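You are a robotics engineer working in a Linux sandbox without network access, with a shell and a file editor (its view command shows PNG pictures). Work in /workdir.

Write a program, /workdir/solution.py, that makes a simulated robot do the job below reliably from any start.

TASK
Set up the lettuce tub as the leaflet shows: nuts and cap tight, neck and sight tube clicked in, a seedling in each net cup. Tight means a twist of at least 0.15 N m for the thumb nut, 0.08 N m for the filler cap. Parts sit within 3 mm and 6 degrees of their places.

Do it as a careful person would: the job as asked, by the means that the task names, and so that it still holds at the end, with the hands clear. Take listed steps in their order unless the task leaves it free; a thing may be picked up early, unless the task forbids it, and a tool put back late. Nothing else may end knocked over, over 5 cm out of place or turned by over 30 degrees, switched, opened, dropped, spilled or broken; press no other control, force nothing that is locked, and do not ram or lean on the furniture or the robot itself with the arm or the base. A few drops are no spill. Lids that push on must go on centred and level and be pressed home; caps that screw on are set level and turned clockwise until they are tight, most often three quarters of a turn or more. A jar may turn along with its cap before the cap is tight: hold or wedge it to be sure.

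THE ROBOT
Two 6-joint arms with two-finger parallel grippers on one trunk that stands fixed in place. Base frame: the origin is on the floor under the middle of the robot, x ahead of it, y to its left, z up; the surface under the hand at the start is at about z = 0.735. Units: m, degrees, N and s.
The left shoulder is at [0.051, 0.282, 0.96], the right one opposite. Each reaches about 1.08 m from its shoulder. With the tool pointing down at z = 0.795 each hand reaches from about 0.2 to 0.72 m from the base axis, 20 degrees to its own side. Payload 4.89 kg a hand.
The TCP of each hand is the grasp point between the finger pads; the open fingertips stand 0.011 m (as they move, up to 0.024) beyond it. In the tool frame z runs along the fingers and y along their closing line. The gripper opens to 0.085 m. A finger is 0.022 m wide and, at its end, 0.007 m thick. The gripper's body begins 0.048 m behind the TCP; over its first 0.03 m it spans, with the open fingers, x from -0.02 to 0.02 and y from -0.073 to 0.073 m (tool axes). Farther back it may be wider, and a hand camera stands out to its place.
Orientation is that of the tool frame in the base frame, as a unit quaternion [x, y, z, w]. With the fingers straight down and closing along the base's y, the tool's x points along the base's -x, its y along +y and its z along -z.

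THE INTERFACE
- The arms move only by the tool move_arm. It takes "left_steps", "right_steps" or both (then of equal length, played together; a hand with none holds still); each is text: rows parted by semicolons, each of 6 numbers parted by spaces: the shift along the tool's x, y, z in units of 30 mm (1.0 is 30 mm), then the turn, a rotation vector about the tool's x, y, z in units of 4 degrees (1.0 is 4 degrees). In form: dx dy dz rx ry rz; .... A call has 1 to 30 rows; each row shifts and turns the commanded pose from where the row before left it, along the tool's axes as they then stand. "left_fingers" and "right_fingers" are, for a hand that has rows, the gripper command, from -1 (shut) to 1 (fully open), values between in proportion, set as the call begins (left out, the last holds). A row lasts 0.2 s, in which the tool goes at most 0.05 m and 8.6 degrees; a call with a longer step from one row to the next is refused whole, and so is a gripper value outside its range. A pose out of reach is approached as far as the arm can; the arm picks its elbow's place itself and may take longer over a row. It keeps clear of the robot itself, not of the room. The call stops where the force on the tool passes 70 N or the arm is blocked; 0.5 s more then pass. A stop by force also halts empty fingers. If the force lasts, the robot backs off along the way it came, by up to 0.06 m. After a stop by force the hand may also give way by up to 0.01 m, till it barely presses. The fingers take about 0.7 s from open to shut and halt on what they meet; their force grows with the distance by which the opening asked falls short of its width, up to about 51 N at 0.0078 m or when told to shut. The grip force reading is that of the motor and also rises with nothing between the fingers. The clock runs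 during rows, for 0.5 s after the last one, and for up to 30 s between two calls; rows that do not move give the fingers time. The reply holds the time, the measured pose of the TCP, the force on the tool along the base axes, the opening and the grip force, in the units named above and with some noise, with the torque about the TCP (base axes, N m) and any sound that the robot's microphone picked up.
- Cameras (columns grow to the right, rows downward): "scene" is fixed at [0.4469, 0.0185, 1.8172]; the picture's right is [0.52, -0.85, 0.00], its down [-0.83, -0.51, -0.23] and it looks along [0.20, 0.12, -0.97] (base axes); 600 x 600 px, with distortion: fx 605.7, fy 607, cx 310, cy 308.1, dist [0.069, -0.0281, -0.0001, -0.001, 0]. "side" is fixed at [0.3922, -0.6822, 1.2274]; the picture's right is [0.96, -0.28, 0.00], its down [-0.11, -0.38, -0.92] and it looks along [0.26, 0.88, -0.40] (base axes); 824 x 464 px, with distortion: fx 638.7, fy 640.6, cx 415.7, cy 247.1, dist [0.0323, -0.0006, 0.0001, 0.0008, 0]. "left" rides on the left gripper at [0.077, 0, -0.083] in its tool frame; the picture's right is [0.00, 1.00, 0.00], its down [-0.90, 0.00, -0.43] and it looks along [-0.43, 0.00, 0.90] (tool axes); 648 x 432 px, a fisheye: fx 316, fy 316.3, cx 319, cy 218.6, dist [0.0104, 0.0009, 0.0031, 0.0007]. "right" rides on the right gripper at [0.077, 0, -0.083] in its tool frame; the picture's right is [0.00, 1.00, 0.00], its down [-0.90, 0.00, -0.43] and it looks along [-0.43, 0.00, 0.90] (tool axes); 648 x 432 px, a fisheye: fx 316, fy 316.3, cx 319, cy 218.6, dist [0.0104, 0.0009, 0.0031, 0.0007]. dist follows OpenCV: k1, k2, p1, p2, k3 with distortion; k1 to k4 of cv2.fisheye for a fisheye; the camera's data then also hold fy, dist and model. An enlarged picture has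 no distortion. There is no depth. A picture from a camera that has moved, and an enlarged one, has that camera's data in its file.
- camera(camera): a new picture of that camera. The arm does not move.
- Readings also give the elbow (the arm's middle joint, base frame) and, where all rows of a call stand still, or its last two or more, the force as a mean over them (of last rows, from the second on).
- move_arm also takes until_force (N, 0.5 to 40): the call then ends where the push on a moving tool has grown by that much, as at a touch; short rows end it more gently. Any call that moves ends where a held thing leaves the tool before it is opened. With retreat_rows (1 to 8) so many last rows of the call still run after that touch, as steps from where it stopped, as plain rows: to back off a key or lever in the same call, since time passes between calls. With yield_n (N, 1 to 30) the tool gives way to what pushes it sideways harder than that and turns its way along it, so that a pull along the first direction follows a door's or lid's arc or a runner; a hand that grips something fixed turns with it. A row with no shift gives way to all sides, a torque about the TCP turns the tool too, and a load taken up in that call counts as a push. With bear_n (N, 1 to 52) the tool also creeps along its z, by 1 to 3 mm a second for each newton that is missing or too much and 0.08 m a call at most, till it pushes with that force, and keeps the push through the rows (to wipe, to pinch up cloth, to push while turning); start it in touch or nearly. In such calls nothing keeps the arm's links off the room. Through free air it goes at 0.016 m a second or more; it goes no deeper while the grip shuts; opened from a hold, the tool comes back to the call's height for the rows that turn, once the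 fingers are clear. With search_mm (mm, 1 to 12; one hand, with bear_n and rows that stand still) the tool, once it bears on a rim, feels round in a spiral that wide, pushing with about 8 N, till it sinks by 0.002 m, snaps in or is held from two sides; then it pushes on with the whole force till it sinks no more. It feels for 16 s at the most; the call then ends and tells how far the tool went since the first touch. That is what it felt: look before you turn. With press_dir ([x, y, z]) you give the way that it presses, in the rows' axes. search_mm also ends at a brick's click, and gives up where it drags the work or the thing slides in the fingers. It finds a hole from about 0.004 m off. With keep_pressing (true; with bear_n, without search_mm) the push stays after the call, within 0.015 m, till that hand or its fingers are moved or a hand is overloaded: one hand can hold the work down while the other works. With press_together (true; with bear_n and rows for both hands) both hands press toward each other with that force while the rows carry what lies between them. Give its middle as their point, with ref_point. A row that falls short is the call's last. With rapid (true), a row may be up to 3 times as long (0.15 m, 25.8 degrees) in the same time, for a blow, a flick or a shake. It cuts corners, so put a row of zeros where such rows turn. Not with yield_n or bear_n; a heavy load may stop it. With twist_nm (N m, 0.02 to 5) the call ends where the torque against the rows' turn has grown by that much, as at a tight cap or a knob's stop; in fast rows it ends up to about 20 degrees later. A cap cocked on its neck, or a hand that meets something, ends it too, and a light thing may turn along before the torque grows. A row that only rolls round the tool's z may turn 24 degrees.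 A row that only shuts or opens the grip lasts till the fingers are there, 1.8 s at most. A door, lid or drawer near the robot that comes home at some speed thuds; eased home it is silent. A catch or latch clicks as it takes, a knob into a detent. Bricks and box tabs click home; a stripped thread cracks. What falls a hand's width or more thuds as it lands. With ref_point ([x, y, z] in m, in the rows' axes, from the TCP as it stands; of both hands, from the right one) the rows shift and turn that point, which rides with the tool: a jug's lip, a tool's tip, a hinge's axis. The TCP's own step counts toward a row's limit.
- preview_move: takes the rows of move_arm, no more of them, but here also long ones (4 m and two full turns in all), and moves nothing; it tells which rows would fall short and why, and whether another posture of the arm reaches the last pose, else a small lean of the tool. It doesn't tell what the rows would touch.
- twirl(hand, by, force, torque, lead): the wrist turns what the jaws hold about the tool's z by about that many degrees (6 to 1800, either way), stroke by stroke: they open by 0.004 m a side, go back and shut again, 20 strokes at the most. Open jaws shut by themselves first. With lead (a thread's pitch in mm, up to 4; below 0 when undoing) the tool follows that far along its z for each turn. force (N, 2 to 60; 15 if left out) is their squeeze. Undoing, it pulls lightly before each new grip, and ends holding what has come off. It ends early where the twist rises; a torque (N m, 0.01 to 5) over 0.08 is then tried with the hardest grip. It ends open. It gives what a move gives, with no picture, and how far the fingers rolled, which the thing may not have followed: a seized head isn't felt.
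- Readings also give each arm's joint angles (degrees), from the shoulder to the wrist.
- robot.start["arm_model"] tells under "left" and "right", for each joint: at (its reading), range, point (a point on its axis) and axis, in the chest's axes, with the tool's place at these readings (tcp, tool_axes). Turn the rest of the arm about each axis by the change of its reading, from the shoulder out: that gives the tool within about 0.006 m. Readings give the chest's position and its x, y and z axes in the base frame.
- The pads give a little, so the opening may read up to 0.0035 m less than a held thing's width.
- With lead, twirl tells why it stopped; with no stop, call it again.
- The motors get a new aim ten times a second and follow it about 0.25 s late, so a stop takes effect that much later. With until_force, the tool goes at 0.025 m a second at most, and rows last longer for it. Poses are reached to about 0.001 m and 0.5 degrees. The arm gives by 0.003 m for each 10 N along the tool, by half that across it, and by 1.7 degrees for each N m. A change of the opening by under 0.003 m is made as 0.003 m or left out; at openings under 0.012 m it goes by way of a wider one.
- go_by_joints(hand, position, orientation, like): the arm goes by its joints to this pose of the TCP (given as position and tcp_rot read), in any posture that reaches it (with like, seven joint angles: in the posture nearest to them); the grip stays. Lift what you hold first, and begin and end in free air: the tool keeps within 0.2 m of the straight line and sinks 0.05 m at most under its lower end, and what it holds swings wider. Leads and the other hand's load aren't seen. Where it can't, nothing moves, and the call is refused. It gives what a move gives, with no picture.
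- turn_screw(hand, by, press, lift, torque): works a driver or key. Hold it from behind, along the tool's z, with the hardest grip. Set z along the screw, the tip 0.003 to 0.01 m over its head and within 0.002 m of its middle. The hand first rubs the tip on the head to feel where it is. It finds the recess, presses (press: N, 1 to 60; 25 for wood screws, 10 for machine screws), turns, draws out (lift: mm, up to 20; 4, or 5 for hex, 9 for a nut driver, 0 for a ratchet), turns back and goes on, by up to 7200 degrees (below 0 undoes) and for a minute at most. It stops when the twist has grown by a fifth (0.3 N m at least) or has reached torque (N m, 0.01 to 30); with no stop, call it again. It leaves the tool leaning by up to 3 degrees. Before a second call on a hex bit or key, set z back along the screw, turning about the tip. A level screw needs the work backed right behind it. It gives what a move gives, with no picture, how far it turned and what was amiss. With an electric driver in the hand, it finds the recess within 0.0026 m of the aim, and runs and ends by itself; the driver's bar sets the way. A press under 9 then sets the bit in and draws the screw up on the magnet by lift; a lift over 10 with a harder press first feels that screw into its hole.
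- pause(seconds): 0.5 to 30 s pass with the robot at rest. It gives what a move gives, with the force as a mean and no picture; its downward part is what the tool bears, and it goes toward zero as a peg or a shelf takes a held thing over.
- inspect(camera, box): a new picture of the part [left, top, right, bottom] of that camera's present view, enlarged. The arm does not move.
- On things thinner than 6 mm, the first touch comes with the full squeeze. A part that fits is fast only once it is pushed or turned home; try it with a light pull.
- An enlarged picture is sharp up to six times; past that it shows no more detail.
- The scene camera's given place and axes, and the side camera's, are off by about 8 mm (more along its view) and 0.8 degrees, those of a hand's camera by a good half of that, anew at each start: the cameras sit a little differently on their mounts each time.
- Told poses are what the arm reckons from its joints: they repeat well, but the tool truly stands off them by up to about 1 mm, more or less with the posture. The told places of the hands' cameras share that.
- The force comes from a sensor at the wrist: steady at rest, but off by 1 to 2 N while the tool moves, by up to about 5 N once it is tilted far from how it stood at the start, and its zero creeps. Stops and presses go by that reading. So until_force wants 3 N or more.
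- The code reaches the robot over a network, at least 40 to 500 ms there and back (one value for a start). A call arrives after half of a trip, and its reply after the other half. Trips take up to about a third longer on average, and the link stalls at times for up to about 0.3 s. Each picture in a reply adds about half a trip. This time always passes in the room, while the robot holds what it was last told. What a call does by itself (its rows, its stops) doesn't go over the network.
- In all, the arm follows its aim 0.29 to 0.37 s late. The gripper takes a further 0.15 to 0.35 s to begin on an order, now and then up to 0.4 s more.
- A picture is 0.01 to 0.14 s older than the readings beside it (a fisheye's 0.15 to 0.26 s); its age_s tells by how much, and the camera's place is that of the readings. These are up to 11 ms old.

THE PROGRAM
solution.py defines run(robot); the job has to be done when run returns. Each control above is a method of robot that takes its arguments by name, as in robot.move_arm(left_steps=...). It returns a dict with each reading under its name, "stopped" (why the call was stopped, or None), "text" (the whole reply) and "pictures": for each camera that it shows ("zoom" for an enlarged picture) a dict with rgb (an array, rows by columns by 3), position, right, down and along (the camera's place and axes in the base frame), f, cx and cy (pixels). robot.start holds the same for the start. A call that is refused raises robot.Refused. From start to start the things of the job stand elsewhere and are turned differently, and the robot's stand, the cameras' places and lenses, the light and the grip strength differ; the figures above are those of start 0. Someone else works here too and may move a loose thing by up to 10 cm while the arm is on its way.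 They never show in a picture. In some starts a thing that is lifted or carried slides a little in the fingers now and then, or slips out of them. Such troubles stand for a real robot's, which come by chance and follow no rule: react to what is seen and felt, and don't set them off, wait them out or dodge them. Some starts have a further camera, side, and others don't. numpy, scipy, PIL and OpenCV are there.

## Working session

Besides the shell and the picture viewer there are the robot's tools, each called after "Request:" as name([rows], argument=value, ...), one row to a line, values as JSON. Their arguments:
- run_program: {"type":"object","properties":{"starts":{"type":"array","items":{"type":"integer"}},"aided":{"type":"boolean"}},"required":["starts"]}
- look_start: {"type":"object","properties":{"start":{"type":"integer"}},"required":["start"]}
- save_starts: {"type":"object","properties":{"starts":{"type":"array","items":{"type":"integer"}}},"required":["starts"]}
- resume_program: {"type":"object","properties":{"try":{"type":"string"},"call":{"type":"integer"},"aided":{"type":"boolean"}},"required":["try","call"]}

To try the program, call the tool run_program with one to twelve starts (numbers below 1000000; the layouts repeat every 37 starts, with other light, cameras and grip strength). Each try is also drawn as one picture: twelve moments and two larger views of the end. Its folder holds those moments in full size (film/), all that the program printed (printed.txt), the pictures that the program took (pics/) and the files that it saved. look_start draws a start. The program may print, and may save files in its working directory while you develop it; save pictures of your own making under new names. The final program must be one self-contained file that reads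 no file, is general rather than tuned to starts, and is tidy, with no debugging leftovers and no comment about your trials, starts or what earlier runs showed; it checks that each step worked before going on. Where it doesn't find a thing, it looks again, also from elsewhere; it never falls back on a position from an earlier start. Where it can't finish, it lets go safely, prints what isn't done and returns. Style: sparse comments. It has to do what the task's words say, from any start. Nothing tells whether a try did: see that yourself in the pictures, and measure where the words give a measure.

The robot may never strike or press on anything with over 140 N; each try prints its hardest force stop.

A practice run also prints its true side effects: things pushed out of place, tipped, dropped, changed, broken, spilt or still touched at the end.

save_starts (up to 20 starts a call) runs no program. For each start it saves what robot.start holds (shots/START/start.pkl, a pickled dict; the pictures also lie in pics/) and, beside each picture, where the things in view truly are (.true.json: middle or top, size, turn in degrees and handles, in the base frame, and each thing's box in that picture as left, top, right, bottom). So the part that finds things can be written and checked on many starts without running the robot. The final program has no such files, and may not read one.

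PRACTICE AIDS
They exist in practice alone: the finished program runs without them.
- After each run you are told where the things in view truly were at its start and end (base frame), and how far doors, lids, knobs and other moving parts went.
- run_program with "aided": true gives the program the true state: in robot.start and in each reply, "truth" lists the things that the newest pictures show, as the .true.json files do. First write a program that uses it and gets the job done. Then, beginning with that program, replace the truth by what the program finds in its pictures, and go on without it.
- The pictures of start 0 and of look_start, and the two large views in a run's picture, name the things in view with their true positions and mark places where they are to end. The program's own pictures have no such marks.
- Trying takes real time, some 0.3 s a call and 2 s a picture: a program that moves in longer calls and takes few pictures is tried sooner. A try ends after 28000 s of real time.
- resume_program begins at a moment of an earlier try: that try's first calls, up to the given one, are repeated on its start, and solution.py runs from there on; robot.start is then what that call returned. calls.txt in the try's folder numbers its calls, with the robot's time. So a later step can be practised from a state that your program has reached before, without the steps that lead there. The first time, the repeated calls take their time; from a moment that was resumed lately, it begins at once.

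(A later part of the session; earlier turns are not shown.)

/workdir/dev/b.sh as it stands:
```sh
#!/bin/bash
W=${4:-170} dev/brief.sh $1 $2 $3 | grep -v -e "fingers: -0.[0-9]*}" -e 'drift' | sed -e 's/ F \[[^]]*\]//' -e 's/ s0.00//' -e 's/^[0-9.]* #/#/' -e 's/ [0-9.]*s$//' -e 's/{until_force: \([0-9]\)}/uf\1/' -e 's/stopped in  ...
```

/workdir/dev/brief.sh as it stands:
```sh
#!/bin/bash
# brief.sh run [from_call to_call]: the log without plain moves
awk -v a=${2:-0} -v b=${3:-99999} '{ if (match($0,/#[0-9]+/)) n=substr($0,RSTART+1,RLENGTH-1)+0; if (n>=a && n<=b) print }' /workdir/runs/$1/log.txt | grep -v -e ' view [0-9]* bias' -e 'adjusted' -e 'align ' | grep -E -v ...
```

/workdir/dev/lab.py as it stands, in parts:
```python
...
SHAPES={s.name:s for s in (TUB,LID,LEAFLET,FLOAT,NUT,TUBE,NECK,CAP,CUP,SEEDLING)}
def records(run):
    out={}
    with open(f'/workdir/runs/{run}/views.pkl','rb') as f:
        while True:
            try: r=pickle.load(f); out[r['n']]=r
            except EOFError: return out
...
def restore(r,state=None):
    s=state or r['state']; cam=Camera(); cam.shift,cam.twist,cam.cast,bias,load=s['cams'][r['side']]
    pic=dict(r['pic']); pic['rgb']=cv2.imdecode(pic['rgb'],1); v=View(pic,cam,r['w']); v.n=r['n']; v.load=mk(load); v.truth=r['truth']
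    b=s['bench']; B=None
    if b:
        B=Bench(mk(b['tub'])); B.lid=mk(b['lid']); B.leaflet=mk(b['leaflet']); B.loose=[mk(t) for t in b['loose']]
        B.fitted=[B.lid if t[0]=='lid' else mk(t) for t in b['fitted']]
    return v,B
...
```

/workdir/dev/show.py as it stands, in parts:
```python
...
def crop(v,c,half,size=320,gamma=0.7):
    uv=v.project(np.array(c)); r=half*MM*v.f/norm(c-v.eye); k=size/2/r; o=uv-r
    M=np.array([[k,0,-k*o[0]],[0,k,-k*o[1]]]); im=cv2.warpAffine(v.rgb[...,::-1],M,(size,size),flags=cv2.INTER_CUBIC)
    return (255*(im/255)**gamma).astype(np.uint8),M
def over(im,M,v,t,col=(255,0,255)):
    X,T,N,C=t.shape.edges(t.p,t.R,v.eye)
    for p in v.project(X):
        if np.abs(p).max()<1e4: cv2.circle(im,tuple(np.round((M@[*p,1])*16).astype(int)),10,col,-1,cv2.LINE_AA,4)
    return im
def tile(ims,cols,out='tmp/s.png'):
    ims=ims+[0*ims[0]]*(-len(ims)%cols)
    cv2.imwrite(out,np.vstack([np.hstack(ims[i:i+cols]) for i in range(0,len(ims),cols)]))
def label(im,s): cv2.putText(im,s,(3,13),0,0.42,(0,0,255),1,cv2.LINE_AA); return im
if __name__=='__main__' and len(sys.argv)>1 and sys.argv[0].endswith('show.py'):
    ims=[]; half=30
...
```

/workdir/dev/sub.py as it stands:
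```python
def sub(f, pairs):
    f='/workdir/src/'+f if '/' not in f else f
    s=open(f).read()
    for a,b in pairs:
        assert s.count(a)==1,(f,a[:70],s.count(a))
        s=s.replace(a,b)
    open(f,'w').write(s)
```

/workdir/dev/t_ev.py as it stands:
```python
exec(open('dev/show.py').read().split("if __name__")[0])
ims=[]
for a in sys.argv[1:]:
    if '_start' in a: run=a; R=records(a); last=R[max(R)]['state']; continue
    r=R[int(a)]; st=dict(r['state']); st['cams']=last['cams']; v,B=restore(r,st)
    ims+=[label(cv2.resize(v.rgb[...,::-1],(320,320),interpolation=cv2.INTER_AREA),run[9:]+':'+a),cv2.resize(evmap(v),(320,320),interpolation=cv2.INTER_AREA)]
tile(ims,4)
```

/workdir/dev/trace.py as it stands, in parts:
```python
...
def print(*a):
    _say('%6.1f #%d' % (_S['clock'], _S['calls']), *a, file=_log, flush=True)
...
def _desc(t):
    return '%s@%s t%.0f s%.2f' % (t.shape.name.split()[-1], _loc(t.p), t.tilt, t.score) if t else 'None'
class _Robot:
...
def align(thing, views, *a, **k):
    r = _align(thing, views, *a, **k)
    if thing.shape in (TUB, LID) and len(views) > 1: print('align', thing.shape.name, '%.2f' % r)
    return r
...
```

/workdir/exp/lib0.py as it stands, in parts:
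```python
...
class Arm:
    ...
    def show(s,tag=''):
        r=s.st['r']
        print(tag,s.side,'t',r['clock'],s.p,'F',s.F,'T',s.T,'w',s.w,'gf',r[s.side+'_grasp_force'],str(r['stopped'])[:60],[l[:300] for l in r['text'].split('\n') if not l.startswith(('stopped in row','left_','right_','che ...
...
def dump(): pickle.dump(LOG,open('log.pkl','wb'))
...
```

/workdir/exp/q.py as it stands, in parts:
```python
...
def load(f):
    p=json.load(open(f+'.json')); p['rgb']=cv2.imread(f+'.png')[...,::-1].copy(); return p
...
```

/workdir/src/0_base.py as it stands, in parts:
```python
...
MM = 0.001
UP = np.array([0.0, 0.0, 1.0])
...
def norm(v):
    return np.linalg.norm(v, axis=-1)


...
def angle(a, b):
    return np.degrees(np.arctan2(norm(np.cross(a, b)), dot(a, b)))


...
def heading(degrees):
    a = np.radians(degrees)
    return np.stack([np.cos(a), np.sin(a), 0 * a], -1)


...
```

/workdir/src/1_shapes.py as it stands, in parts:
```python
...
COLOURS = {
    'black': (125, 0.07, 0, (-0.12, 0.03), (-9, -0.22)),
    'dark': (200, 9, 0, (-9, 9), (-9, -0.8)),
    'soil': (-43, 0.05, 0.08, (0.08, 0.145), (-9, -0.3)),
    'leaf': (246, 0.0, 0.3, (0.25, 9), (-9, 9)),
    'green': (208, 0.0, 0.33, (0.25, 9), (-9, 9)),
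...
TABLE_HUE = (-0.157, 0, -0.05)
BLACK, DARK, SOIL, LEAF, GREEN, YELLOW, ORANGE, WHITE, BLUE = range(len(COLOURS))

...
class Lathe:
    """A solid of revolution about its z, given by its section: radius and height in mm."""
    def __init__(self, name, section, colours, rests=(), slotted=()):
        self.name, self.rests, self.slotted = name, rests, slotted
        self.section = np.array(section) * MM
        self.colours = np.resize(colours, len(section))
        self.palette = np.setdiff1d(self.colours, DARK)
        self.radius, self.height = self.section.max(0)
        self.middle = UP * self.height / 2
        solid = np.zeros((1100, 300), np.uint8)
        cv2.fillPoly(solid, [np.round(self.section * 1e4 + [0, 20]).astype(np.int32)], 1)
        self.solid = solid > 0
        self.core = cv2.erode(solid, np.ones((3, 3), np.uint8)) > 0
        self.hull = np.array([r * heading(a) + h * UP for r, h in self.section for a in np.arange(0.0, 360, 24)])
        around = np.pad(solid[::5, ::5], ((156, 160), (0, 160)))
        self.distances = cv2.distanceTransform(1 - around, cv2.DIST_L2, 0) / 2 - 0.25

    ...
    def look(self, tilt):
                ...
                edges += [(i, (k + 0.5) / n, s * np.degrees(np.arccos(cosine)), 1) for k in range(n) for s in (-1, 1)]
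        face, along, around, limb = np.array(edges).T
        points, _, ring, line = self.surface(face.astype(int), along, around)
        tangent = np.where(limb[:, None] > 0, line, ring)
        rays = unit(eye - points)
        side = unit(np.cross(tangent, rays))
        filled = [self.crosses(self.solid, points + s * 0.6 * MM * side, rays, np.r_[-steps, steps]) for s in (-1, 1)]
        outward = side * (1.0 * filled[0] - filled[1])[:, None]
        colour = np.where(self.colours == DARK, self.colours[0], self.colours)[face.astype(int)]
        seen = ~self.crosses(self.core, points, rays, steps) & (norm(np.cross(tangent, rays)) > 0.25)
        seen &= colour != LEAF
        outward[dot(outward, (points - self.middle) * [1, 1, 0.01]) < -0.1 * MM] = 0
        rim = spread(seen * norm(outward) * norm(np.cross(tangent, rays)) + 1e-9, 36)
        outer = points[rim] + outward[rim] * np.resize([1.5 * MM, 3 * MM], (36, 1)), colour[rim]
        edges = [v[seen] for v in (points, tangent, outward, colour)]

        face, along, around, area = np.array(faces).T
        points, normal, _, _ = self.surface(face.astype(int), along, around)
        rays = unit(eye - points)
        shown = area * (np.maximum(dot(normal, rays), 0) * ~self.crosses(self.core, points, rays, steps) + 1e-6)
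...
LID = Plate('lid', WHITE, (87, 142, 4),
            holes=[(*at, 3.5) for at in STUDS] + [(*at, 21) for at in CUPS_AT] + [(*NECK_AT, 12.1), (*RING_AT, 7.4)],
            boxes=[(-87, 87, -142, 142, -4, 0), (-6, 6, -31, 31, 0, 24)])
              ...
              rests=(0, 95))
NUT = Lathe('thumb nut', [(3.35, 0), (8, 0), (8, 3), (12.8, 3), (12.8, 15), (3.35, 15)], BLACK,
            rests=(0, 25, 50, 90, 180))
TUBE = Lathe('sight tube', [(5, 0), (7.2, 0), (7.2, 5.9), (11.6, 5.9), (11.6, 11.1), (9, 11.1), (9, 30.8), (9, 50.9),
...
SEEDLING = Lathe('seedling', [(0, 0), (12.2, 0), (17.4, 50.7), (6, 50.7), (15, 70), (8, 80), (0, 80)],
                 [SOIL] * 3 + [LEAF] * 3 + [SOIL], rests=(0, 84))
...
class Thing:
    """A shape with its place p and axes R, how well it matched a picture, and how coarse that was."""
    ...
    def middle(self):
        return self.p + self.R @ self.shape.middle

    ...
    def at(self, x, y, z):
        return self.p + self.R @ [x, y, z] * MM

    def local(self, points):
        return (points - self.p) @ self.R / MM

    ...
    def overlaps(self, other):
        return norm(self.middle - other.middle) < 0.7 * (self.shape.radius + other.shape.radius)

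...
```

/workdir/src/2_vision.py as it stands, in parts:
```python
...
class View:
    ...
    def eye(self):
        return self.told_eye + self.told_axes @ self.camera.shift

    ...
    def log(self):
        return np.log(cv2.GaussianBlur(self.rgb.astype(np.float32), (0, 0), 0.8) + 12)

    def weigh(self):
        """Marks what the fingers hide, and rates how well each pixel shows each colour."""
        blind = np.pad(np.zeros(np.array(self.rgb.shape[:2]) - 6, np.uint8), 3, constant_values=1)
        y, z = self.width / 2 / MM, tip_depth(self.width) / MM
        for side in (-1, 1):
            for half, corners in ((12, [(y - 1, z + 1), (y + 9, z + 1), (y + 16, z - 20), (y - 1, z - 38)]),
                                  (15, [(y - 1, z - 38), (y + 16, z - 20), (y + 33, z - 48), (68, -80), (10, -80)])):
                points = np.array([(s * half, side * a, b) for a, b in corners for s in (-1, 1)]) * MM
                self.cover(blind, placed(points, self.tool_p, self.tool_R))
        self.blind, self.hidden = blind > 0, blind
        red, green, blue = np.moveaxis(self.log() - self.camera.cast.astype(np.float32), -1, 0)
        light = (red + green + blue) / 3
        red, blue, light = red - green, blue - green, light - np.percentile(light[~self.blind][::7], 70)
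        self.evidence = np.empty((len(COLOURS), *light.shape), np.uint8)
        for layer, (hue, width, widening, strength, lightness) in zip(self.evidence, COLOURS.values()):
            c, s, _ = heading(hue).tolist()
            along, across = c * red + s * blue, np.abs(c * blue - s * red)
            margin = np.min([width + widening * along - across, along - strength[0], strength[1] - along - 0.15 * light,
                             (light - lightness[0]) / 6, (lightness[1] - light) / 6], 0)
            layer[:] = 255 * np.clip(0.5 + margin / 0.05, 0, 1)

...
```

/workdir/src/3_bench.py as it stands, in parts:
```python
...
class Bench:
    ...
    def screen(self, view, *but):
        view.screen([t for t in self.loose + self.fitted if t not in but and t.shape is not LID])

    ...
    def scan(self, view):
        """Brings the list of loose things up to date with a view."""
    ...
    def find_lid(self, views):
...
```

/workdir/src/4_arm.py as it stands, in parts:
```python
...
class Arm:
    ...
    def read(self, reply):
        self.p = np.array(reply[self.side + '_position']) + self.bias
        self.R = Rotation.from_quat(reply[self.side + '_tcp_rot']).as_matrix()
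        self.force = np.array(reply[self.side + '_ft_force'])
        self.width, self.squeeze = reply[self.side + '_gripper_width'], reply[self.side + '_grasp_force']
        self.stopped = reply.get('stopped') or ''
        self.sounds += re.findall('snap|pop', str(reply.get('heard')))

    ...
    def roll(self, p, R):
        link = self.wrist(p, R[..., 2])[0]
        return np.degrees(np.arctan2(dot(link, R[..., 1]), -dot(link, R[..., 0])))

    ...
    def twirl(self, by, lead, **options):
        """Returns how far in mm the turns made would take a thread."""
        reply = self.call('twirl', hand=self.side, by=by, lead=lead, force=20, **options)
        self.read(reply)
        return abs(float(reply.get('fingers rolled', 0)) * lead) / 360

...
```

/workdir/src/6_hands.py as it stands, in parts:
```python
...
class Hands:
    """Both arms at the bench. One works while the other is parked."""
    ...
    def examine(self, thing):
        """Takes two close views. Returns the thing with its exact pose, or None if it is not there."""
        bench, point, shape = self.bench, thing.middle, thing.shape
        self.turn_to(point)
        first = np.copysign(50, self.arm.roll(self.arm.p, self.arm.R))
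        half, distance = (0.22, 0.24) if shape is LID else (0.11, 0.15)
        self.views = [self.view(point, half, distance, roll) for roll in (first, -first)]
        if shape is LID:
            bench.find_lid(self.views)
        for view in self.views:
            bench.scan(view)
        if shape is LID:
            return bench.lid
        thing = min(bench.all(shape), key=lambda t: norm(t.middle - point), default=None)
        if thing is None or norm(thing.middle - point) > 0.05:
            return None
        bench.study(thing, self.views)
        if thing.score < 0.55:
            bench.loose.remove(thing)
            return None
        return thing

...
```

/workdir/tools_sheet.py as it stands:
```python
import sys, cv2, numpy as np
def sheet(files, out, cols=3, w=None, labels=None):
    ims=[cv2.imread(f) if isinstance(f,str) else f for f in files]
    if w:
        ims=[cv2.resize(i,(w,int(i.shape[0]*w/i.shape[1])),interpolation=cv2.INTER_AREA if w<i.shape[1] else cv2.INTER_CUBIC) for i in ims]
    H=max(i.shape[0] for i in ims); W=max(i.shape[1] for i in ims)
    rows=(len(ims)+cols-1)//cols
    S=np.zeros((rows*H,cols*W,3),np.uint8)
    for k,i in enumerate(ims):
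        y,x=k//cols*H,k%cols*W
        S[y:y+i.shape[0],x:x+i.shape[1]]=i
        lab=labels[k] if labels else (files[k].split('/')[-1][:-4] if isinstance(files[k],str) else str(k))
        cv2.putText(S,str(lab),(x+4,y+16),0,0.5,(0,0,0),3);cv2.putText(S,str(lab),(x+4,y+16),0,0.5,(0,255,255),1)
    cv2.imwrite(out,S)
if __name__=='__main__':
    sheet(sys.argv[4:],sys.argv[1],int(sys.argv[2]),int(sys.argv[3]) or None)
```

```bash
cd /workdir; for r in 018_start4 019_start{0,1,5,6,7,8,9,11}; do echo "== $r"; dev/b.sh $r 0 9999 250 | awk '/load neck@\[ ?5|load cap@\[ ?5/{on=1} on&&/examine/{on=0} on' | sed -e 's/the twist at the wrist rose to the torque asked for/TIGHT/' -e 's/{by: 1800, lead: 2, force: 20, torque: 0.13}//' -e 's/the [a-z]* tool went since the first touch://' -e 's/fingers rolled/rolled/' -e 's/shows.*//' | grep -v 'fingers: 0' | head -12 | cut -c1-150; done
```

```text
== 018_start4
#238 load neck@[ 52.1 -100.8 17.5] t1 s0.77 [-0.01 -0.6 -0.8 ] [-0.1 0.52 -0.05] 
#244 move r 8 {bear_n: 50} [ 51.9 -101.6 33. ] w26.8 g48.7 HEARD snap
#273 load cap@[ 52. -101.2 35. ] t4 s0.90 [ 0.76 -0.59 -0.54] [ 0.16 -3.74 0.15] 
#275 move r 12 uf4 [ 52.6 -100.9 43.8] w34.3 g29.1 TOUCH r8
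#276 twir r 1  [ 51.2 -101.2 38.6] w51.2 g0.0 rolled: 1040.0 strokes: 7
#277 twir r 1  [ 51.2 -101.4 38.7] w50.8 g0.0 TIGHT rolled: 28.0 strokes: 2
== 019_start0
#307 load neck@[ 51.8 -99.7 17.4] t1 s0.77 [ 0.09 0.03 -0.59] [ 0.06 1.04 -0.06] 
#311 move r 8 {bear_n: 50} [ 52.3 -98.5 33.1] w26.5 g49.8 HEARD snap
#407 load cap@[ 51.9 -99.8 36.1] t0 s0.89 [ 0.75 0.24 -1.06] [-0.22 0.65 0.14] 
#412 move l 12 uf4 [ 53.7 -100.2 44.3] w34.8 g30.4 TOUCH r8
#413 twir l 1  [ 52.8 -99.1 37.7] w51.6 g0.1 rolled: 1050.0 strokes: 7
#414 twir l 1  [ 53.2 -99.2 37.7] w51.6 g0.1 TIGHT rolled: 18.0 strokes: 2
== 019_start1
#346 load neck@[ 53.2 -100.9 16.2] t1 s0.76 [ 0.05 -0.68 0.32] [-0.03 1.05 0.09] 
#349 move r 11 uf4 [ 53.6 -101.5 41. ] w25.6 g50.4 TOUCH r7
#350 move r 8 {bear_n: 8, search_mm: 4} [ 54.1 -100.8 34.3] w25.6 g50.7 it sank and bears again, or is held from two  [0.0004, 0.0005, -0.0066]
#351 move r 8 {bear_n: 50} [ 54.3 -101.1 33.1] w25.6 g51.3 HEARD snap
#371 load cap@[ 55.3 -100.9 33.8] t4 s0.89 [ 0.22 -0.58 0.07] [-0.05 -4.3 -0.02] 
#374 move r 12 uf4 [ 54.2 -101.3 45.2] w34.8 g30.5 TOUCH r8
#375 twir r 1  [ 54.5 -100.9 38.4] w51.7 g0.1 rolled: 1060.0 strokes: 7
#376 twir r 1  [ 54.5 -101.1 38.5] w51.7 g0.0 TIGHT rolled: 9.0 strokes: 2
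== 019_start5
#230 load neck@[ 52.1 -99.1 16.8] t1 s0.77 [-0.06 0.08 -0.14] [ 0.02 1.2 -0.05] 
#234 move r 8 {bear_n: 50} [ 53. -101.1 33.1] w26.9 g39.7 HEARD snap
#266 load cap@[ 50.9 -99.6 35.2] t0 s0.88 [ 0.75 -0.05 -0.76] [0.04 0.26 0. ] 
#274 move r 12 uf4 [ 51.2 -99.7 49.5] w34.7 g30.8 TOUCH r5
#275 move r 8 {bear_n: 8, search_mm: 4} [ 54.1 -101.7 44.1] w34.7 g31.3  [0.0026, -0.0023, -0.0054] HEARD pop
#277 move r 8 {bear_n: 50} [ 54.4 -101.8 28.5] w34.3 g31.3 
#278 twir r 1  [ 54.3 -102.1 28.9] w52.4 g0.1 TIGHT rolled: 0.0 strokes: 2 HEARD snap
#279 twir r 1 {by: -1800, lead: -2, force: 20} [ 53.9 -100.7 30.8] w35.7 g39.7 it has come off its thread and is still held rolled: -161.0 strokes: 3 
#280 Trying again: the filler cap did not run down its thread.
#283 load cap@[-199. 123.7 -43.4] t1 s0.52 [-6.29 -0.09 -4.17] [ 0.04 0.27 -0.01] 
#284 move r 15 uf3 [-204. 120.6 -47.8] w35.7 g40.0 TOUCH r9
== 019_start6
#264 load neck@[ 52.7 -99.7 17.8] t1 s0.75 [ 0.08 0.02 -0.58] [-0.12 1.48 0.07] 
#267 move l 11 uf4 [ 52. -100.9 33.8] w25.6 g49.9 TOUCH r10
#268 move l 8 {bear_n: 50} [ 52.4 -100.4 32.2] w25.6 g50.0 HEARD snap
#282 load cap@[ 51.4 -99.7 37.6] t1 s0.90 [ 1.67 0.24 -2.45] [0.09 0.9 0.09] 
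#285 move l 12 uf4 [ 53. -100.5 44. ] w34.8 g38.6 TOUCH r9
#286 twir l 1  [ 53.1 -100.5 38.5] w51.6 g0.0 rolled: 1050.0 strokes: 7
#287 twir l 1  [ 53. -100.7 38.9] w51.6 g0.1 TIGHT rolled: 18.0 strokes: 2
== 019_start7
#328 load neck@[ 53.2 -97.7 17.5] t1 s0.75 [ 0.61 0.39 -0.42] [ 0.07 1.1 -0.08] 
#335 move l 11 uf4 [ 52.3 -101.4 36.1] w25.7 g49.6 TOUCH r10
#336 move l 8 {bear_n: 50} [ 52.8 -101.7 34.4] w25.7 g50.1 HEARD snap
#354 load cap@[ 52.5 -98.7 35.5] t1 s0.84 [ 1.64 0.69 -1.48] [-0. 1.05 -0.06] 
#362 move l 12 uf4 [ 52.9 -101.9 44.4] w34.8 g30.3 TOUCH r10
#363 twir l 1  [ 52.3 -101.1 38.2] w51.6 g0.1 rolled: 1050.0 strokes: 7
#364 twir l 1  [ 52.1 -101. 38.3] w51.6 g0.1 TIGHT rolled: 19.0 strokes: 2
== 019_start8
#251 load neck@[ 54.2 -100.4 17.4] t1 s0.76 [-0.27 -0.27 0.12] [ 0.01 0.99 -0.04] 
#258 move r 8 {bear_n: 50} [ 55.6 -98.8 31.7] w26.9 g38.8 HEARD snap
#276 load cap@[ 54. -101.3 36.1] t0 s0.90 [ 0.59 -0.3 -1.64] [-0.15 0.4 -0.01] 
#279 move r 12 uf4 [ 53.1 -101.3 44. ] w34.7 g23.1 TOUCH r9
#280 twir r 1  [ 53.2 -101. 36.9] w51.5 g0.0 rolled: 1050.0 strokes: 7
#281 twir r 1  [ 53. -100.7 37.2] w51.5 g0.1 TIGHT rolled: 18.0 strokes: 2
== 019_start9
#314 load neck@[ 52.9 -100.5 16.1] t2 s0.77 [ 0.03 0.03 -0.14] [-0.11 1.27 -0.03] 
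#319 move l 8 {bear_n: 50} [ 52.7 -99.4 33. ] w26.8 g37.3 HEARD snap
#339 load cap@[ 51.2 -99. 37.3] t1 s0.90 [ 1.51 0.22 -1.83] [-0.02 0.84 -0.01] 
#341 move l 12 uf4 [ 52.7 -99.5 43.8] w34.4 g22.0 TOUCH r10
#342 twir l 1  [ 53.2 -99.5 37.7] w34.4 g38.1 it has come off its thread and is still held rolled: 870.0 strokes: 6 HEARD pop
#344 move l 8 {bear_n: 50} [ 54.4 -99.6 31.4] w33.6 g22.0 HEARD snap
#345 twir l 1  [ 52. -99. 32.4] w50.4 g0.1 TIGHT rolled: 0.0 strokes: 2
== 019_start11
#201 load neck@[ 52.3 -98.9 17.4] t4 s0.78 [ 0.27 -0.47 -0.77] [-0.02 -3.66 0.06] 
#208 move r 11 uf4 [ 53.2 -97.9 41.2] w26.0 g41.9 TOUCH r8
#209 move r 8 {bear_n: 8, search_mm: 4} [ 53.7 -95.2 35.6] w26.0 g41.7 it sank and bears again, or is held from two  [0.0008, 0.0027, -0.0054]
#210 move r 8 {bear_n: 50} [ 53.8 -95.4 32.6] w26.0 g42.2 HEARD snap
#228 load cap@[ 50.4 -98.7 35.5] t1 s0.90 [ 1.07 -0.47 -1.3 ] [-0.07 0.72 -0.01] 
#234 move r 12 uf4 [ 51.7 -96.3 44.8] w34.8 g24.8 TOUCH r10
#235 twir r 1  [ 51.5 -96.5 38.9] w51.2 g0.1 rolled: 1060.0 strokes: 7
#236 twir r 1  [ 51.4 -96.5 39.3] w51.2 g0.1 TIGHT rolled: 8.0 strokes: 2
```

```bash
cd /workdir; f(){ echo "== $1"; dev/b.sh 019_start$1 $2 $3 260 | grep -v -e 'move [lr] [0-9]* {fingers: 0' | sed -e 's/the commanded pose is now the measured one//' -e 's/examine .* -> /exam /' -e 's/plan .* -> /plan /' -e 's/shows [0-9.]*//'| cut -c1-130; }; f 6 484 545; f 6 148 158; f 6 195 229; f 9 214 239; f 11 134 156
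```

```text
== 6
#484 exam seedling@[ 170.5 -173.8 -71. ] t0 s0.87 [131, 132]
#484 plan left lean -20 width 34 open 48 cost 5.0 seedling@[-44.6 87.7 -22. ] t0
#486 confirm seedling@[ 171.3 -174.3 -71. ] t0 s0.70 [ 0.78 -0.51 -0. ] 
#494 move l 4 [ 168. -168.4 21.1] w32.8 g1.5 the held thing left the tool; the commanded p
#494 Trying again: the seedling did not come up (the held thing left the tool; ).
#495 load seedling@[ 171.2 -176. -47.9] t1 s0.57 [-1.27 -0.75 1.71] [ 0.64 -0.11 -0.38]  view 134
#498 load seedling@[ 170.5 -175.5 -41.5] t0 s0.60 [-0.77 -0.87 1.2 ] [ 0.37 0.2 -0.27]  view 135
#507 exam seedling@[ 170. -174.1 -66.5] t2 s0.86 [137, 138]
#507 plan left lean -20 width 34 open 48 cost 2.8 seedling@[-205. -60. -80.] t0
#509 confirm seedling@[ 169.4 -173.8 -69.3] t0 s0.75 [ 0.34 -0.25 -2.86] 
#515 move l 4 [ 164. -174.7 18.7] w31.6 g1.6 the held thing left the tool; the commanded p
#515 Trying again: the seedling did not come up (the held thing left the tool; ).
#516 load seedling@[ 182.3 -175.7 -44.1] t15 s0.47 [-2.39 -1.42 0.86] [ 0.34 -15.37 -0.09]  view 140
#524 exam seedling@[ 169.7 -174.1 -71. ] t0 s0.82 [142, 143]
#524 plan right lean -20 width 34 open 48 cost 3.7 seedling@[-44.6 87.7 -22. ] t0
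#527 confirm seedling@[ 172.3 -172.8 -71. ] t0 s0.59 [ 2.64 1.29 -0. ] 
#534 load seedling@[-43.7 88.8 28.3] t4 s0.62 [-3.31 -0.23 0.75] [ 0.06 4.06 -0.03]  view 145
#541 Trying again: the hand did not arrive ().
== 6
#152 exam tube@[ 232.3 -215.8 -69.4] t83 s0.56 [47, 48]
#152 plan right lean -110 width 18 open 24 cost 10.0 tube@[-237. -60.1 -67.7] t93
#154 confirm tube@[ 235.9 -215.9 -74.1] t81 s0.50 [ 3.38 -0.17 -3.55] 
#157 move r 17 uf5 [ 260.4 -230.4 8.9] w24.0 g0.0 TOUCH r3
#157 Trying again: the fingers met something at the sight tube.
== 6
#195 move r 8 {bear_n: 8, search_mm: 4} [ -52.3 -102.4 55.4] w17.2 g49.8 it sank and bears again, or is held from two the right to
#196 move r 8 {bear_n: 50} [ -51.3 -100.8 52.9] w17.2 g49.6 HEARD snap
#203 exam neck@[ 166.8 -373. -66.3] t1 s0.84 [60, 61]
#203 plan None
#203 plan right lean 0 width 26 open 39 cost 1.9 neck@[-205. -60. -80.] t0
#205 confirm neck@[ 169.1 -372.2 -71. ] t0 s0.93 [ 2.09 0.74 -4.63] 
#205 Trying again: the filler neck is no longer where it was.
#213 exam neck@[ 166.9 -372.9 -66.6] t1 s0.84 [64, 65]
#213 plan None
#213 plan right lean 0 width 26 open 39 cost 1.9 neck@[-205. -60. -80.] t0
#215 confirm neck@[ 168.9 -372.6 -71. ] t0 s0.94 [ 1.78 0.29 -4.41] 
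#218 move r 1 {fingers: -1.0} [ 169.2 -372.2 -35.4] w35.6 g49.9 
#218 Trying again: the grip missed the filler neck.
#226 exam neck@[ 166.8 -372.8 -66.3] t1 s0.83 [68, 69]
#226 plan None
#226 plan right lean 0 width 26 open 39 cost 1.9 neck@[-205. -60. -80.] t0
#228 confirm neck@[ 169.2 -372.4 -71. ] t0 s0.93 [ 2.16 0.26 -4.68] 
#228 Trying again: the filler neck is no longer where it was.
== 9
#218 exam neck@[ 216.4 -365.5 -73.1] t29 s0.85 [63, 64]
#218 plan right lean -45 width 26 open 39 cost 4.4 neck@[-205. -60. -80.] t0
#220 confirm neck@[ 216.6 -365.6 -73.2] t29 s0.85 [ 0.13 -0.13 -0.06] 
#225 move r 1 {fingers: -1.0} [ 220.8 -368.7 -40.2] w34.4 g37.9 
#225 Trying again: the grip missed the filler neck.
#233 exam neck@[ 216.7 -366.4 -73.2] t28 s0.85 [67, 68]
#233 plan right lean -45 width 26 open 39 cost 4.4 neck@[-205. -60. -80.] t0
#235 confirm neck@[ 216.9 -366.8 -73. ] t28 s0.84 [ 0.24 -0.33 0.21] 
#238 move r 1 {fingers: -1.0} [ 221.5 -369.8 -39.5] w34.4 g37.8 
#238 Trying again: the grip missed the filler neck.
== 11
#135 exam tube@[ 193.5 -241.4 -59.2] t93 s0.86 [40, 41]
#135 plan right lean -90 width 18 open 24 cost 7.0 tube@[-237. -60.1 -67.7] t93
#137 confirm tube@[ 193.6 -241. -59. ] t93 s0.79 [ 0.09 0.24 -0.09] 
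#141 move r 1 {fingers: -1.0} [ 160. -239. -37.1] w16.4 g42.1 
#142 move r 4 [ 160. -239. -22.9] w0.0 g33.3 the held thing left the tool; the commanded 
#142 Trying again: the sight tube did not come up (the held thing left the tool; ).
#150 exam tube@[ 195.4 -236.3 -59.2] t92 s0.87 [44, 45]
#150 plan right lean -57 width 18 open 24 cost 10.7 tube@[-205. -60. -80.] t0
#152 confirm tube@[ 195.3 -236.1 -58.6] t93 s0.66 [-0.05 0.17 0.17] 
#156 move r 1 {fingers: -1.0} [ 141.9 -228.9 -40.9] w18.0 g41.8 
```

```bash
cd /workdir
python - <<'E'
exec(open('dev/lab.py').read())
R=records('019_start10'); T=R[30]['truth']; print(type(T)); T=T['things'] if isinstance(T,dict) else T
for t in T:
    if 'nut' in t['name']: print(t)
E
dev/brief.sh 019_start6 534 545 | cut -c1-200; grep -A1 '#541 move' runs/019_start6/log.txt | cut -c1-200; du -sh runs; df -h . | tail -1
```

```text
<class 'list'>
{'name': 'thumb nut', 'centre': [0.578, -0.028, 0.746], 'size': [0.026, 0.026, 0.015], 'yaw': 153.0, 'tilt': 47, 'foot_top_z': [0.728, 0.763]}
{'name': 'thumb nut', 'centre': [0.65, -0.17, 0.751], 'size': [0.026, 0.026, 0.015], 'yaw': -125.0, 'tilt': 0, 'foot_top_z': [0.744, 0.759]}
1373.6 #534 load seedling@[-43.7 88.8 28.3] t4 s0.62 [-3.31 -0.23 0.75] [ 0.06 4.06 -0.03] shows 0.81 view 145
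1373.6 #534 drift [1.82 1.71 0. ]
#536 move r 5 {until_force: 4} [-47.1 84.7 87.2] F [1. 0. 1.] w32.8 g0.4 
#537 move r 17 {until_force: 4} [-46.7 85. 44.7] F [1. 0. 1.] w32.8 g1.0 
#538 move r 1 {fingers: 0.12} [-46.6 84.9 44.7] F [1. 0. 1.] w47.6 g0.0 
1388.7 #541 Trying again: the hand did not arrive ().
        #541 move r 17 {'fingers': 1.0} [-382.1 -731.8  269.8] F [0. 1. 1.] w85.2 g0.0 
1388.7 #541 Trying again: the hand did not arrive ().
2.8G	runs
/dev/vda        252G  4.2G   77G   6% /
```

```bash
cd /workdir; cat > dev/mk_cases.py <<'E'
# collects examine pairs: tmp/cases.pkl
exec(open('dev/lab.py').read())
NAMES={'float':'level float','thumb nut':'thumb nut','net cup':'net cup','seedling':'lettuce seedling'}
SH={s.name.split()[-1]:s for s in SHAPES.values()}
cases=[]
for run in sys.argv[1:]:
    R=records(run); count={}
    for l in open(f'runs/{run}/log.txt'):
        m=re.search(r'examine (\w+)@.* -> (.*) \[(\d+), (\d+)\]',l)
        if not m or m[1]=='lid': continue
        sh=SH[m[1]]; a,b=R[int(m[3])],R[int(m[4])]
        count[m[1]]=count.get(m[1],0)+1
        if count[m[1]]>{'tube':3,'neck':7,'cap':3,'cup':8,'seedling':3,'nut':10}.get(m[1],5): continue
        T=[t for t in (b['truth'] or []) if t['name']==NAMES.get(sh.name)]
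        t=min(T,key=lambda t:norm(t['centre']-b['centre']),default=None)
        c=R.get(int(m[4])+1); c=c if c and norm(c['centre']-b['centre'])<0.04 and c['w']<0.08 else None
        cases.append(dict(run=run,shape=sh.name,a=a,b=b,c=c,truth=t,old=m[2]))
pickle.dump(cases,open('tmp/cases.pkl','wb'))
import collections; print(collections.Counter(c['shape'] for c in cases))
E
python dev/mk_cases.py 018_start4 019_start{0,1,2,3,5,6,7,8,9,10,11} 014_start{0,1,2,3}; ls -la tmp/cases.pkl
cat > dev/t_study.py <<'E'
# t_study.py shape.. : replays examine on the cases
exec(open('dev/show.py').read().split("if __name__")[0])
from multiprocessing import Pool
cases=pickle.load(open('tmp/cases.pkl','rb'))
def replay(c):
    sh=SHAPES[c['shape']]; va,_=restore(c['a']); vb,B=restore(c['b'])
    h=Hands.__new__(Hands); h.bench=B; h.views=[va,vb]; h.flopped=[]
    return h.pick_out(sh,c['b']['centre']),va,vb,B
def one(i):
    c=cases[i]; t0=time.process_time(); t,va,vb,B=replay(c); T=c['truth']
    s='%3d %s %s:%d '%(i,c['shape'].split()[-1],c['run'][:3]+c['run'][9:].rjust(3),c['a']['n'])
    if not t: return i,s+'None',True,None
    s+='%s t%.0f s%.2f'%(B.tub.local(t.p).round(1),t.tilt,t.score); bad=False
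    if T:
        mid=t.at(0,0,42) if t.shape is SEEDLING else t.middle
        e=(mid-T['centre'])/MM; s+=' err %s T%d'%(e.round(1),T['tilt']); bad=norm(e)>3.5 or abs(t.tilt-T['tilt'])>6
    else: s+=' old '+c['old'].split('@')[-1]
    ims=[]
    for v in (va,vb):
        im,M=crop(v,t.middle,max(t.shape.radius*1.7,t.shape.height*.7)/MM,160); ims.append(label(over(im,M,v,t),'%d t%.0f'%(i,t.tilt)))
    return i,s+' %.1fs'%(time.process_time()-t0),bad,ims
if __name__=='__main__':
    idx=[i for i,c in enumerate(cases) if c['shape'].split()[-1] in sys.argv[1:] or str(i) in sys.argv[1:]]
    with Pool(2) as p: res=p.map(one,idx,1)
    show=[r for r in res if r[2] or 'all' in sys.argv]
    for r in show: print(r[1])
    print(sum(r[2] for r in res),'bad of',len(res))
    ims=[im for r in show if r[3] for im in r[3]][:48]
    if ims: tile(ims,8)
E
python - <<'E'
exec(open('dev/sub.py').read())
sub('6_hands.py',[("""        if shape is LID:
            bench.find_lid(self.views)
        for view in self.views:
            bench.scan(view)
        if shape is LID:
            return bench.lid
        thing = min""","""        return self.pick_out(shape, point)

    def pick_out(self, shape, point):
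        bench = self.bench
        if shape is LID:
            bench.find_lid(self.views)
        for view in self.views:
            bench.scan(view)
        if shape is LID:
            return bench.lid
        thing = min"""),("bench, point, shape = self.bench, thing.middle, thing.shape","point, shape = thing.middle, thing.shape")])
E
export OMP_NUM_THREADS=1 OPENBLAS_NUM_THREADS=1; time python dev/t_study.py nut cup float seedling
```

```text
Counter({'net cup': 68, 'thumb nut': 61, 'sight tube': 43, 'seedling': 30, 'filler neck': 29, 'float': 20, 'filler cap': 19})
-rw-r--r-- 1 agent agent 107278772 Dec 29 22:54 tmp/cases.pkl
 21 nut 019  0:35 [-130.7 -238.5  -60.2] t166 s0.92 err [ 0.2 -0.9  3.2] T14 0.9s
 22 nut 019  0:39 None
 23 nut 019  0:42 [-130.8 -238.6  -60.6] t165 s0.93 err [ 0.3 -1.   2.9] T14 0.4s
 24 nut 019  0:46 [-193.6  -54.2  -65.9] t96 s0.77 err [ 1.6 -0.5  1. ] T90 0.7s
 25 nut 019  0:50 None
 26 nut 019  0:53 [-193.5  -56.   -65.2] t99 s0.78 err [ 1.4 -0.8  1.3] T90 0.6s
 27 nut 019  0:57 [-206.  -151.8  -78. ] t15 s0.93 err [ 0.8 -2.2  2. ] T0 0.5s
 65 seedling 019  1:154 [170.9 -33.5 -66.9] t2 s0.77 err [ 0.5 -0.4  4.6] T0 0.6s
 89 nut 019  5:35 None
 90 nut 019  5:39 None
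100 float 019  6:19 None
124 nut 019  7:31 [  -4.6 -309.5  -68.5] t19 s0.88 err [0.8 0.4 1.8] T0 1.4s
143 nut 019  8:31 [  12.4 -361.   -69.4] t12 s0.93 err [1.  0.2 2.6] T0 1.3s
144 nut 019  8:35 [-204.2  -58.9  -78.4] t12 s0.94 err [1.5 0.4 2.6] T0 0.5s
145 nut 019  8:40 [ -49.  -253.6  -69.5] t11 s0.93 err [1.1 0.2 2.6] T0 0.4s
146 nut 019  8:44 [-207.3  -58.1  -78.5] t11 s0.93 err [1.4 0.3 2.6] T0 0.5s
156 cup 019  8:91 None
160 seedling 019  8:109 [168.6 -31.2 -65.7] t2 s0.68 err [ 0.  -0.5  5.9] T0 0.6s
161 seedling 019  8:113 [-204.6  -59.5  -75.6] t0 s0.80 err [ 1.4 -0.7  5.1] T0 0.3s
164 nut 019  9:30 [ -15.9 -345.3  -69. ] t15 s0.92 err [1.4 0.2 1.4] T0 0.7s
185 nut 019 10:30 [-133.9 -257.4  -80. ] t0 s0.88 err [-1.2  0.7 -3. ] T47 0.4s
187 nut 019 10:38 [ -60.6 -401.7  -69.5] t11 s0.89 err [ 0.2 -0.1  2.4] T0 1.0s
188 nut 019 10:42 [-200.7 -133.   -65.2] t100 s0.78 err [ 0.5 -0.1  2.1] T90 0.5s
193 nut 019 10:64 [ 13.6 166.7 -71. ] t0 s0.74 err [-0.1  0.8  1. ] T180 0.7s
213 nut 014  0:29 [-131.  -238.8  -59.2] t164 s0.92 err [-0.7 -1.3  2.9] T14 0.6s
251 cup 014  2:63 [  93.9 -216.   -66.9] t9 s0.88 err [ 1.5 -1.1  3. ] T0 0.8s
262 float 014  3:19 None
263 float 014  3:22 None
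266 nut 014  3:39 [ -52.4 -347.7  -69.4] t12 s0.92 err [ 1.8 -1.2  2.7] T0 1.3s
29 bad of 179
real	0m58.113s
user	1m47.060s
sys	0m1.806s
```

```bash
cd /workdir; cat > /tmp/a.py <<'E'
exec(open('dev/show.py').read().split("if __name__")[0])
cases=pickle.load(open('tmp/cases.pkl','rb')); out={}
for c in cases:
    T=c['truth']
    if c['shape'] in('net cup','float') and T and T['tilt']==0 and norm(T['centre']-c['b']['centre'])<0.02 and c['run'][:3]!='014':
        va,_=restore(c['a']); vb,B=restore(c['b']); sh=SHAPES[c['shape']]
        t=Thing(sh,np.array(T['centre'])-sh.middle,np.eye(3))
        for v in (va,vb): v.screen([u for u in B.loose+B.fitted if not u.overlaps(t) and u.shape is not LID])
        r=align(t,[va,vb],np.array([3,3,5,.01,.01,.01]),reaches=(3,2,1.2,.8,.6))
        lean=angle(va.tool_R[:,2],-UP)
        out.setdefault((c['run'][9:],c['a']['side'][0]),[]).append('%.1f(%d)'%((t.middle[2]-T['centre'][2])/MM,lean))
for k,v in out.items(): print(k,*v)
E
python /tmp/a.py; grep -h ' cal ' runs/019_start{8,10}/log.txt; grep -B1 'view 3[01] bias' runs/019_start10/log.txt | cut -c1-160
```

```text
('4', 'r') 0.9(0) -0.3(0)
('4', 'l') -1.1(0) -0.4(0) -0.8(0) -0.9(0) -0.9(0)
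('0', 'r') 1.1(0)
('0', 'l') -0.5(0) -0.5(0) -0.8(0) -0.2(0) -1.0(0) -0.3(0) -1.0(4) -0.8(0)
('1', 'r') 1.6(0) -0.7(0) -0.1(0) -0.7(10) -0.6(0) -1.0(0)
('1', 'l') 0.0(4)
('2', 'r') 1.8(0)
('3', 'r') 1.6(0)
('5', 'r') 1.5(0) -0.3(0)
('6', 'r') 2.2(0) 0.5(0) 0.4(0) 1.5(0)
('6', 'l') -0.9(0) -1.6(4) -1.0(4)
('7', 'r') 0.6(0)
('7', 'l') -1.1(0) -0.8(0) -1.1(0) -1.0(0) -1.7(0) -0.2(4)
('8', 'r') 1.7(0) 0.3(0) -0.3(0)
('8', 'l') 0.8(0) 1.7(0) 1.5(0) 1.8(0)
('9', 'r') 1.4(0) 0.4(0) -0.6(0) -0.4(0)
('9', 'l') -1.8(5) -2.0(0) -2.1(0)
('10', 'r') 1.8(0)
('11', 'r') 1.9(0) -0.1(0) 0.2(0) -0.0(0) -0.3(0) -0.2(0)
('11', 'l') 0.1(0)
  22.4 #13 cal left [0.66 0.18 0.82] [ 0.    0.01 -0.73] [ 2.42  5.9  -7.05] [ 0.8  -0.66  0.67]
  56.1 #30 cal right [0.66 0.18 0.82] [ 0.    0.01 -0.54] [-2.95  2.74  1.52] [ 0.35 -0.06  0.5 ]
  17.2 #13 cal left [0.71 0.23 0.82] [-0.    0.    0.06] [-4.6   6.07  0.43] [ 0.11 -0.6  -0.31]
  42.3 #30 cal right [0.71 0.23 0.82] [-0.    0.    0.06] [ 0.27 -2.72  2.61] [ 0.36 -0.12  0.23]
        #87 move l 8 {'fingers': 1.0} [-134.1 -257.3   78.3] F [ 0.  0. -0.] w85.1 g0.0 
        #88 view 30 bias [ 0.49  0.67 -0.29] [ 0.11  0.01 -0.1 ]
        #89 move l 9 {'fingers': 1.0} [-133.7 -256.8   77.2] F [0. 1. 1.] w85.1 g0.0 
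        #90 view 31 bias [ 0.46  0.88 -0.33] [-0.03  0.02 -0.04]
```

```bash
cd /workdir; python - <<'E'
exec(open('dev/sub.py').read())
sub('1_shapes.py',[
("BLACK, DARK, SOIL, LEAF, GREEN, YELLOW, ORANGE, WHITE, BLUE = range(len(COLOURS))",
 "BLACK, DARK, SOIL, LEAF, GREEN, YELLOW, ORANGE, WHITE, BLUE, PIT = range(len(COLOURS) + 1)"),
("np.setdiff1d(self.colours, DARK)","np.setdiff1d(self.colours, (DARK, PIT))"),
("""        colour = np.where(self.colours == DARK, self.colours[0], self.colours)[face.astype(int)]
""","""        colour = np.where(self.colours == DARK, self.colours[0], self.colours)
        colour = np.where(np.roll(colour, 1) == PIT, PIT, colour)[face.astype(int)]
        outward[colour == PIT] = heading(around[colour == PIT])
"""),
("""NUT = Lathe('thumb nut', [(3.35, 0), (8, 0), (8, 3), (12.8, 3), (12.8, 15), (3.35, 15)], BLACK,
            rests=(0, 25, 50, 90, 180))""",
"""NUT = Lathe('thumb nut', [(0, 0), (3.2, 0), (8, 0), (8, 3), (12.6, 3), (12.6, 15), (3.2, 15), (0, 15)],
            [PIT] + [BLACK] * 5 + [PIT] * 2, rests=(0, 20, 45, 90, 135, 180))"""),
])
sub('2_vision.py',[
("self.evidence = np.empty((len(COLOURS), *light.shape), np.uint8)\n",
"""self.evidence = np.empty((PIT + 1, *light.shape), np.uint8)
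        size = int(0.009 * self.f / (self.eye[2] - 0.75)) | 1
        pits = cv2.morphologyEx(light, cv2.MORPH_BLACKHAT, np.ones((size, size)))
        self.evidence[PIT] = 255 * np.clip((pits - 0.1) / 0.25, 0, 1)
""")])
E
grep -n "colour = np.where(np.roll" -B3 -A8 src/1_shapes.py | head -5; python dev/t_study.py nut
```

```text
93-        filled = [self.crosses(self.solid, points + s * 0.6 * MM * side, rays, np.r_[-steps, steps]) for s in (-1, 1)]
94-        outward = side * (1.0 * filled[0] - filled[1])[:, None]
95-        colour = np.where(self.colours == DARK, self.colours[0], self.colours)
96:        colour = np.where(np.roll(colour, 1) == PIT, PIT, colour)[face.astype(int)]
97-        outward[colour == PIT] = heading(around[colour == PIT])
 22 nut 019  0:39 None
 25 nut 019  0:50 None
 89 nut 019  5:35 None
 90 nut 019  5:39 None
188 nut 019 10:42 [-199.7 -132.3  -64.2] t105 s0.76 err [1.5 0.9 2.3] T90 0.5s
5 bad of 61
```

```bash
cd /workdir; python - <<'E'
import pickle,numpy as np
cases=pickle.load(open('tmp/cases.pkl','rb'))
for i in (22,25,89,90,100,156,262,263):
    c=cases[i]; T=c['truth']; print(i,c['shape'],c['old'],T and (np.round((T['centre']-c['b']['centre'])*1000),T['tilt']))
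E
python dev/t_study.py nut all | awk '{print $1,$(NF-6),$(NF-1)}' | head -0; python dev/t_study.py nut all | grep -o ' t[0-9]* s[0-9.]*\| T[0-9]*' | tr -d '\n' | sed 's/ s[0-9.]*//g; s/ t0 T0//g'; echo; python dev/t_study.py neck all | cut -c1-100
```

```text
22 thumb nut None (array([-171., -127.,  -89.]), 14)
25 thumb nut None (array([-34., 172.,  -0.]), 0)
89 thumb nut None (array([-503.,  127.,    4.]), 0)
90 thumb nut None (array([-42., 154.,  -1.]), 0)
100 float None (array([-35.,   0., -34.]), 90)
156 net cup None (array([-11., -78.,  -1.]), 0)
262 float None (array([-1.,  1., -1.]), 0)
263 float None (array([  1., -33.,  35.]), 0)
 t13 T14 t13 T14 t15 T14 t95 T90 t92 T90 t46 T47 t175 T180 t106 T90 t178 T180 t179 T180 t89 T90 t175 T180 t175 T180 t14 T14
  7 neck 018  4:61 [ 207.6 -387.6  -71.1] t0 s0.93 old [ 207.6 -387.6  -71.1] t0 s0.92 2.2s
 33 neck 019  0:85 [ 204.9 -299.1  -71. ] t0 s0.91 old [ 204.8 -299.   -71. ] t0 s0.92 1.8s
 56 neck 019  1:109 [  93. -380.  -71.] t0 s0.91 old [  93. -380.  -71.] t0 s0.91 1.2s
 80 neck 019  3:278 [ 235.2 -380.   -60.2] t105 s0.83 old [ 235.2 -379.9  -60.2] t105 s0.83 0.8s
 81 neck 019  3:282 [-219.6  -62.8  -60.3] t104 s0.89 old [-219.5  -62.8  -60.3] t104 s0.89 0.5s
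 82 neck 019  3:286 [-217.5  120.2  -60.5] t102 s0.81 old [-217.5  120.2  -60.5] t102 s0.83 0.6s
 83 neck 019  3:290 [-219.   -59.   -60.5] t102 s0.83 old [-219.   -59.1  -60.4] t103 s0.82 0.7s
 84 neck 019  3:294 [-219.9   31.3  -60.5] t102 s0.79 old [-219.6   31.   -60.3] t104 s0.82 0.6s
 85 neck 019  3:298 [-198.   -69.5  -66.8] t66 s0.66 old [-219.   -59.3  -60.3] t104 s0.84 0.6s
 86 neck 019  3:302 [-218.9   31.2  -60.2] t105 s0.78 old [-219.3   31.5  -60.6] t101 s0.80 0.6s
 96 neck 019  5:66 [ 124.5 -369.3  -70.9] t0 s0.89 old [ 124.5 -369.3  -70.9] t0 s0.90 0.5s
108 neck 019  6:60 [ 166.8 -373.1  -66.4] t1 s0.85 old [ 166.8 -373.   -66.3] t1 s0.84 0.9s
109 neck 019  6:64 [ 166.9 -373.   -66.5] t1 s0.85 old [ 166.9 -372.9  -66.6] t1 s0.84 0.6s
110 neck 019  6:68 [ 166.8 -372.8  -66.3] t1 s0.82 old [ 166.8 -372.8  -66.3] t1 s0.83 0.4s
111 neck 019  6:72 [ 166.8 -372.8  -66.6] t1 s0.87 old [ 166.8 -372.8  -66.5] t1 s0.86 0.4s
112 neck 019  6:76 [-206.4  -60.   -80. ] t0 s0.97 old [-206.4  -60.   -80. ] t0 s0.97 0.5s
130 neck 019  7:84 [ 199.9 -338.7  -71. ] t0 s0.91 old [ 199.9 -338.7  -71. ] t0 s0.91 0.5s
131 neck 019  7:88 [-204.5  -58.4  -80. ] t0 s0.98 old [-204.5  -58.4  -80. ] t0 s0.98 0.5s
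149 neck 019  8:58 [ 212.3 -378.2  -71.1] t1 s0.90 old [ 212.3 -378.2  -71.1] t1 s0.90 0.6s
150 neck 019  8:62 [ 212.  -378.4  -70.6] t2 s0.89 old [ 211.9 -378.4  -70.5] t2 s0.91 0.6s
151 neck 019  8:66 [-205.2  -59.4  -80. ] t0 s0.95 old [-205.2  -59.4  -80. ] t0 s0.95 0.7s
170 neck 019  9:63 [ 216.4 -365.5  -73.1] t29 s0.85 old [ 216.4 -365.5  -73.1] t29 s0.85 0.6s
171 neck 019  9:67 [ 216.8 -366.4  -73.3] t28 s0.83 old [ 216.7 -366.4  -73.2] t28 s0.85 0.5s
172 neck 019  9:89 [ 217.6 -367.3  -73.7] t29 s0.83 old [ 217.6 -367.3  -73.6] t29 s0.84 0.4s
173 neck 019  9:93 [-204.1  -58.2  -80. ] t0 s0.98 old [-204.1  -58.2  -80. ] t0 s0.98 0.4s
201 neck 019 11:53 [ 197.1 -368.9  -71. ] t0 s0.90 old [ 196.9 -369.2  -71. ] t0 s0.87 0.5s
220 neck 014  0:55 [ 204.9 -299.4  -71.5] t0 s0.94 old [ 204.8 -299.4  -71.5] t0 s0.94 0.3s
230 neck 014  1:60 [  92.7 -379.7  -70.5] t0 s0.88 old [  92.7 -379.7  -70.5] t0 s0.90 0.4s
248 neck 014  2:51 [ 171.5 -370.9  -68. ] t0 s0.85 old [ 171.4 -370.8  -67.9] t0 s0.86 0.6s
0 bad of 29awk: cmd. line:1: (FILENAME=- FNR=6) fatal: attempt to access field -1
```

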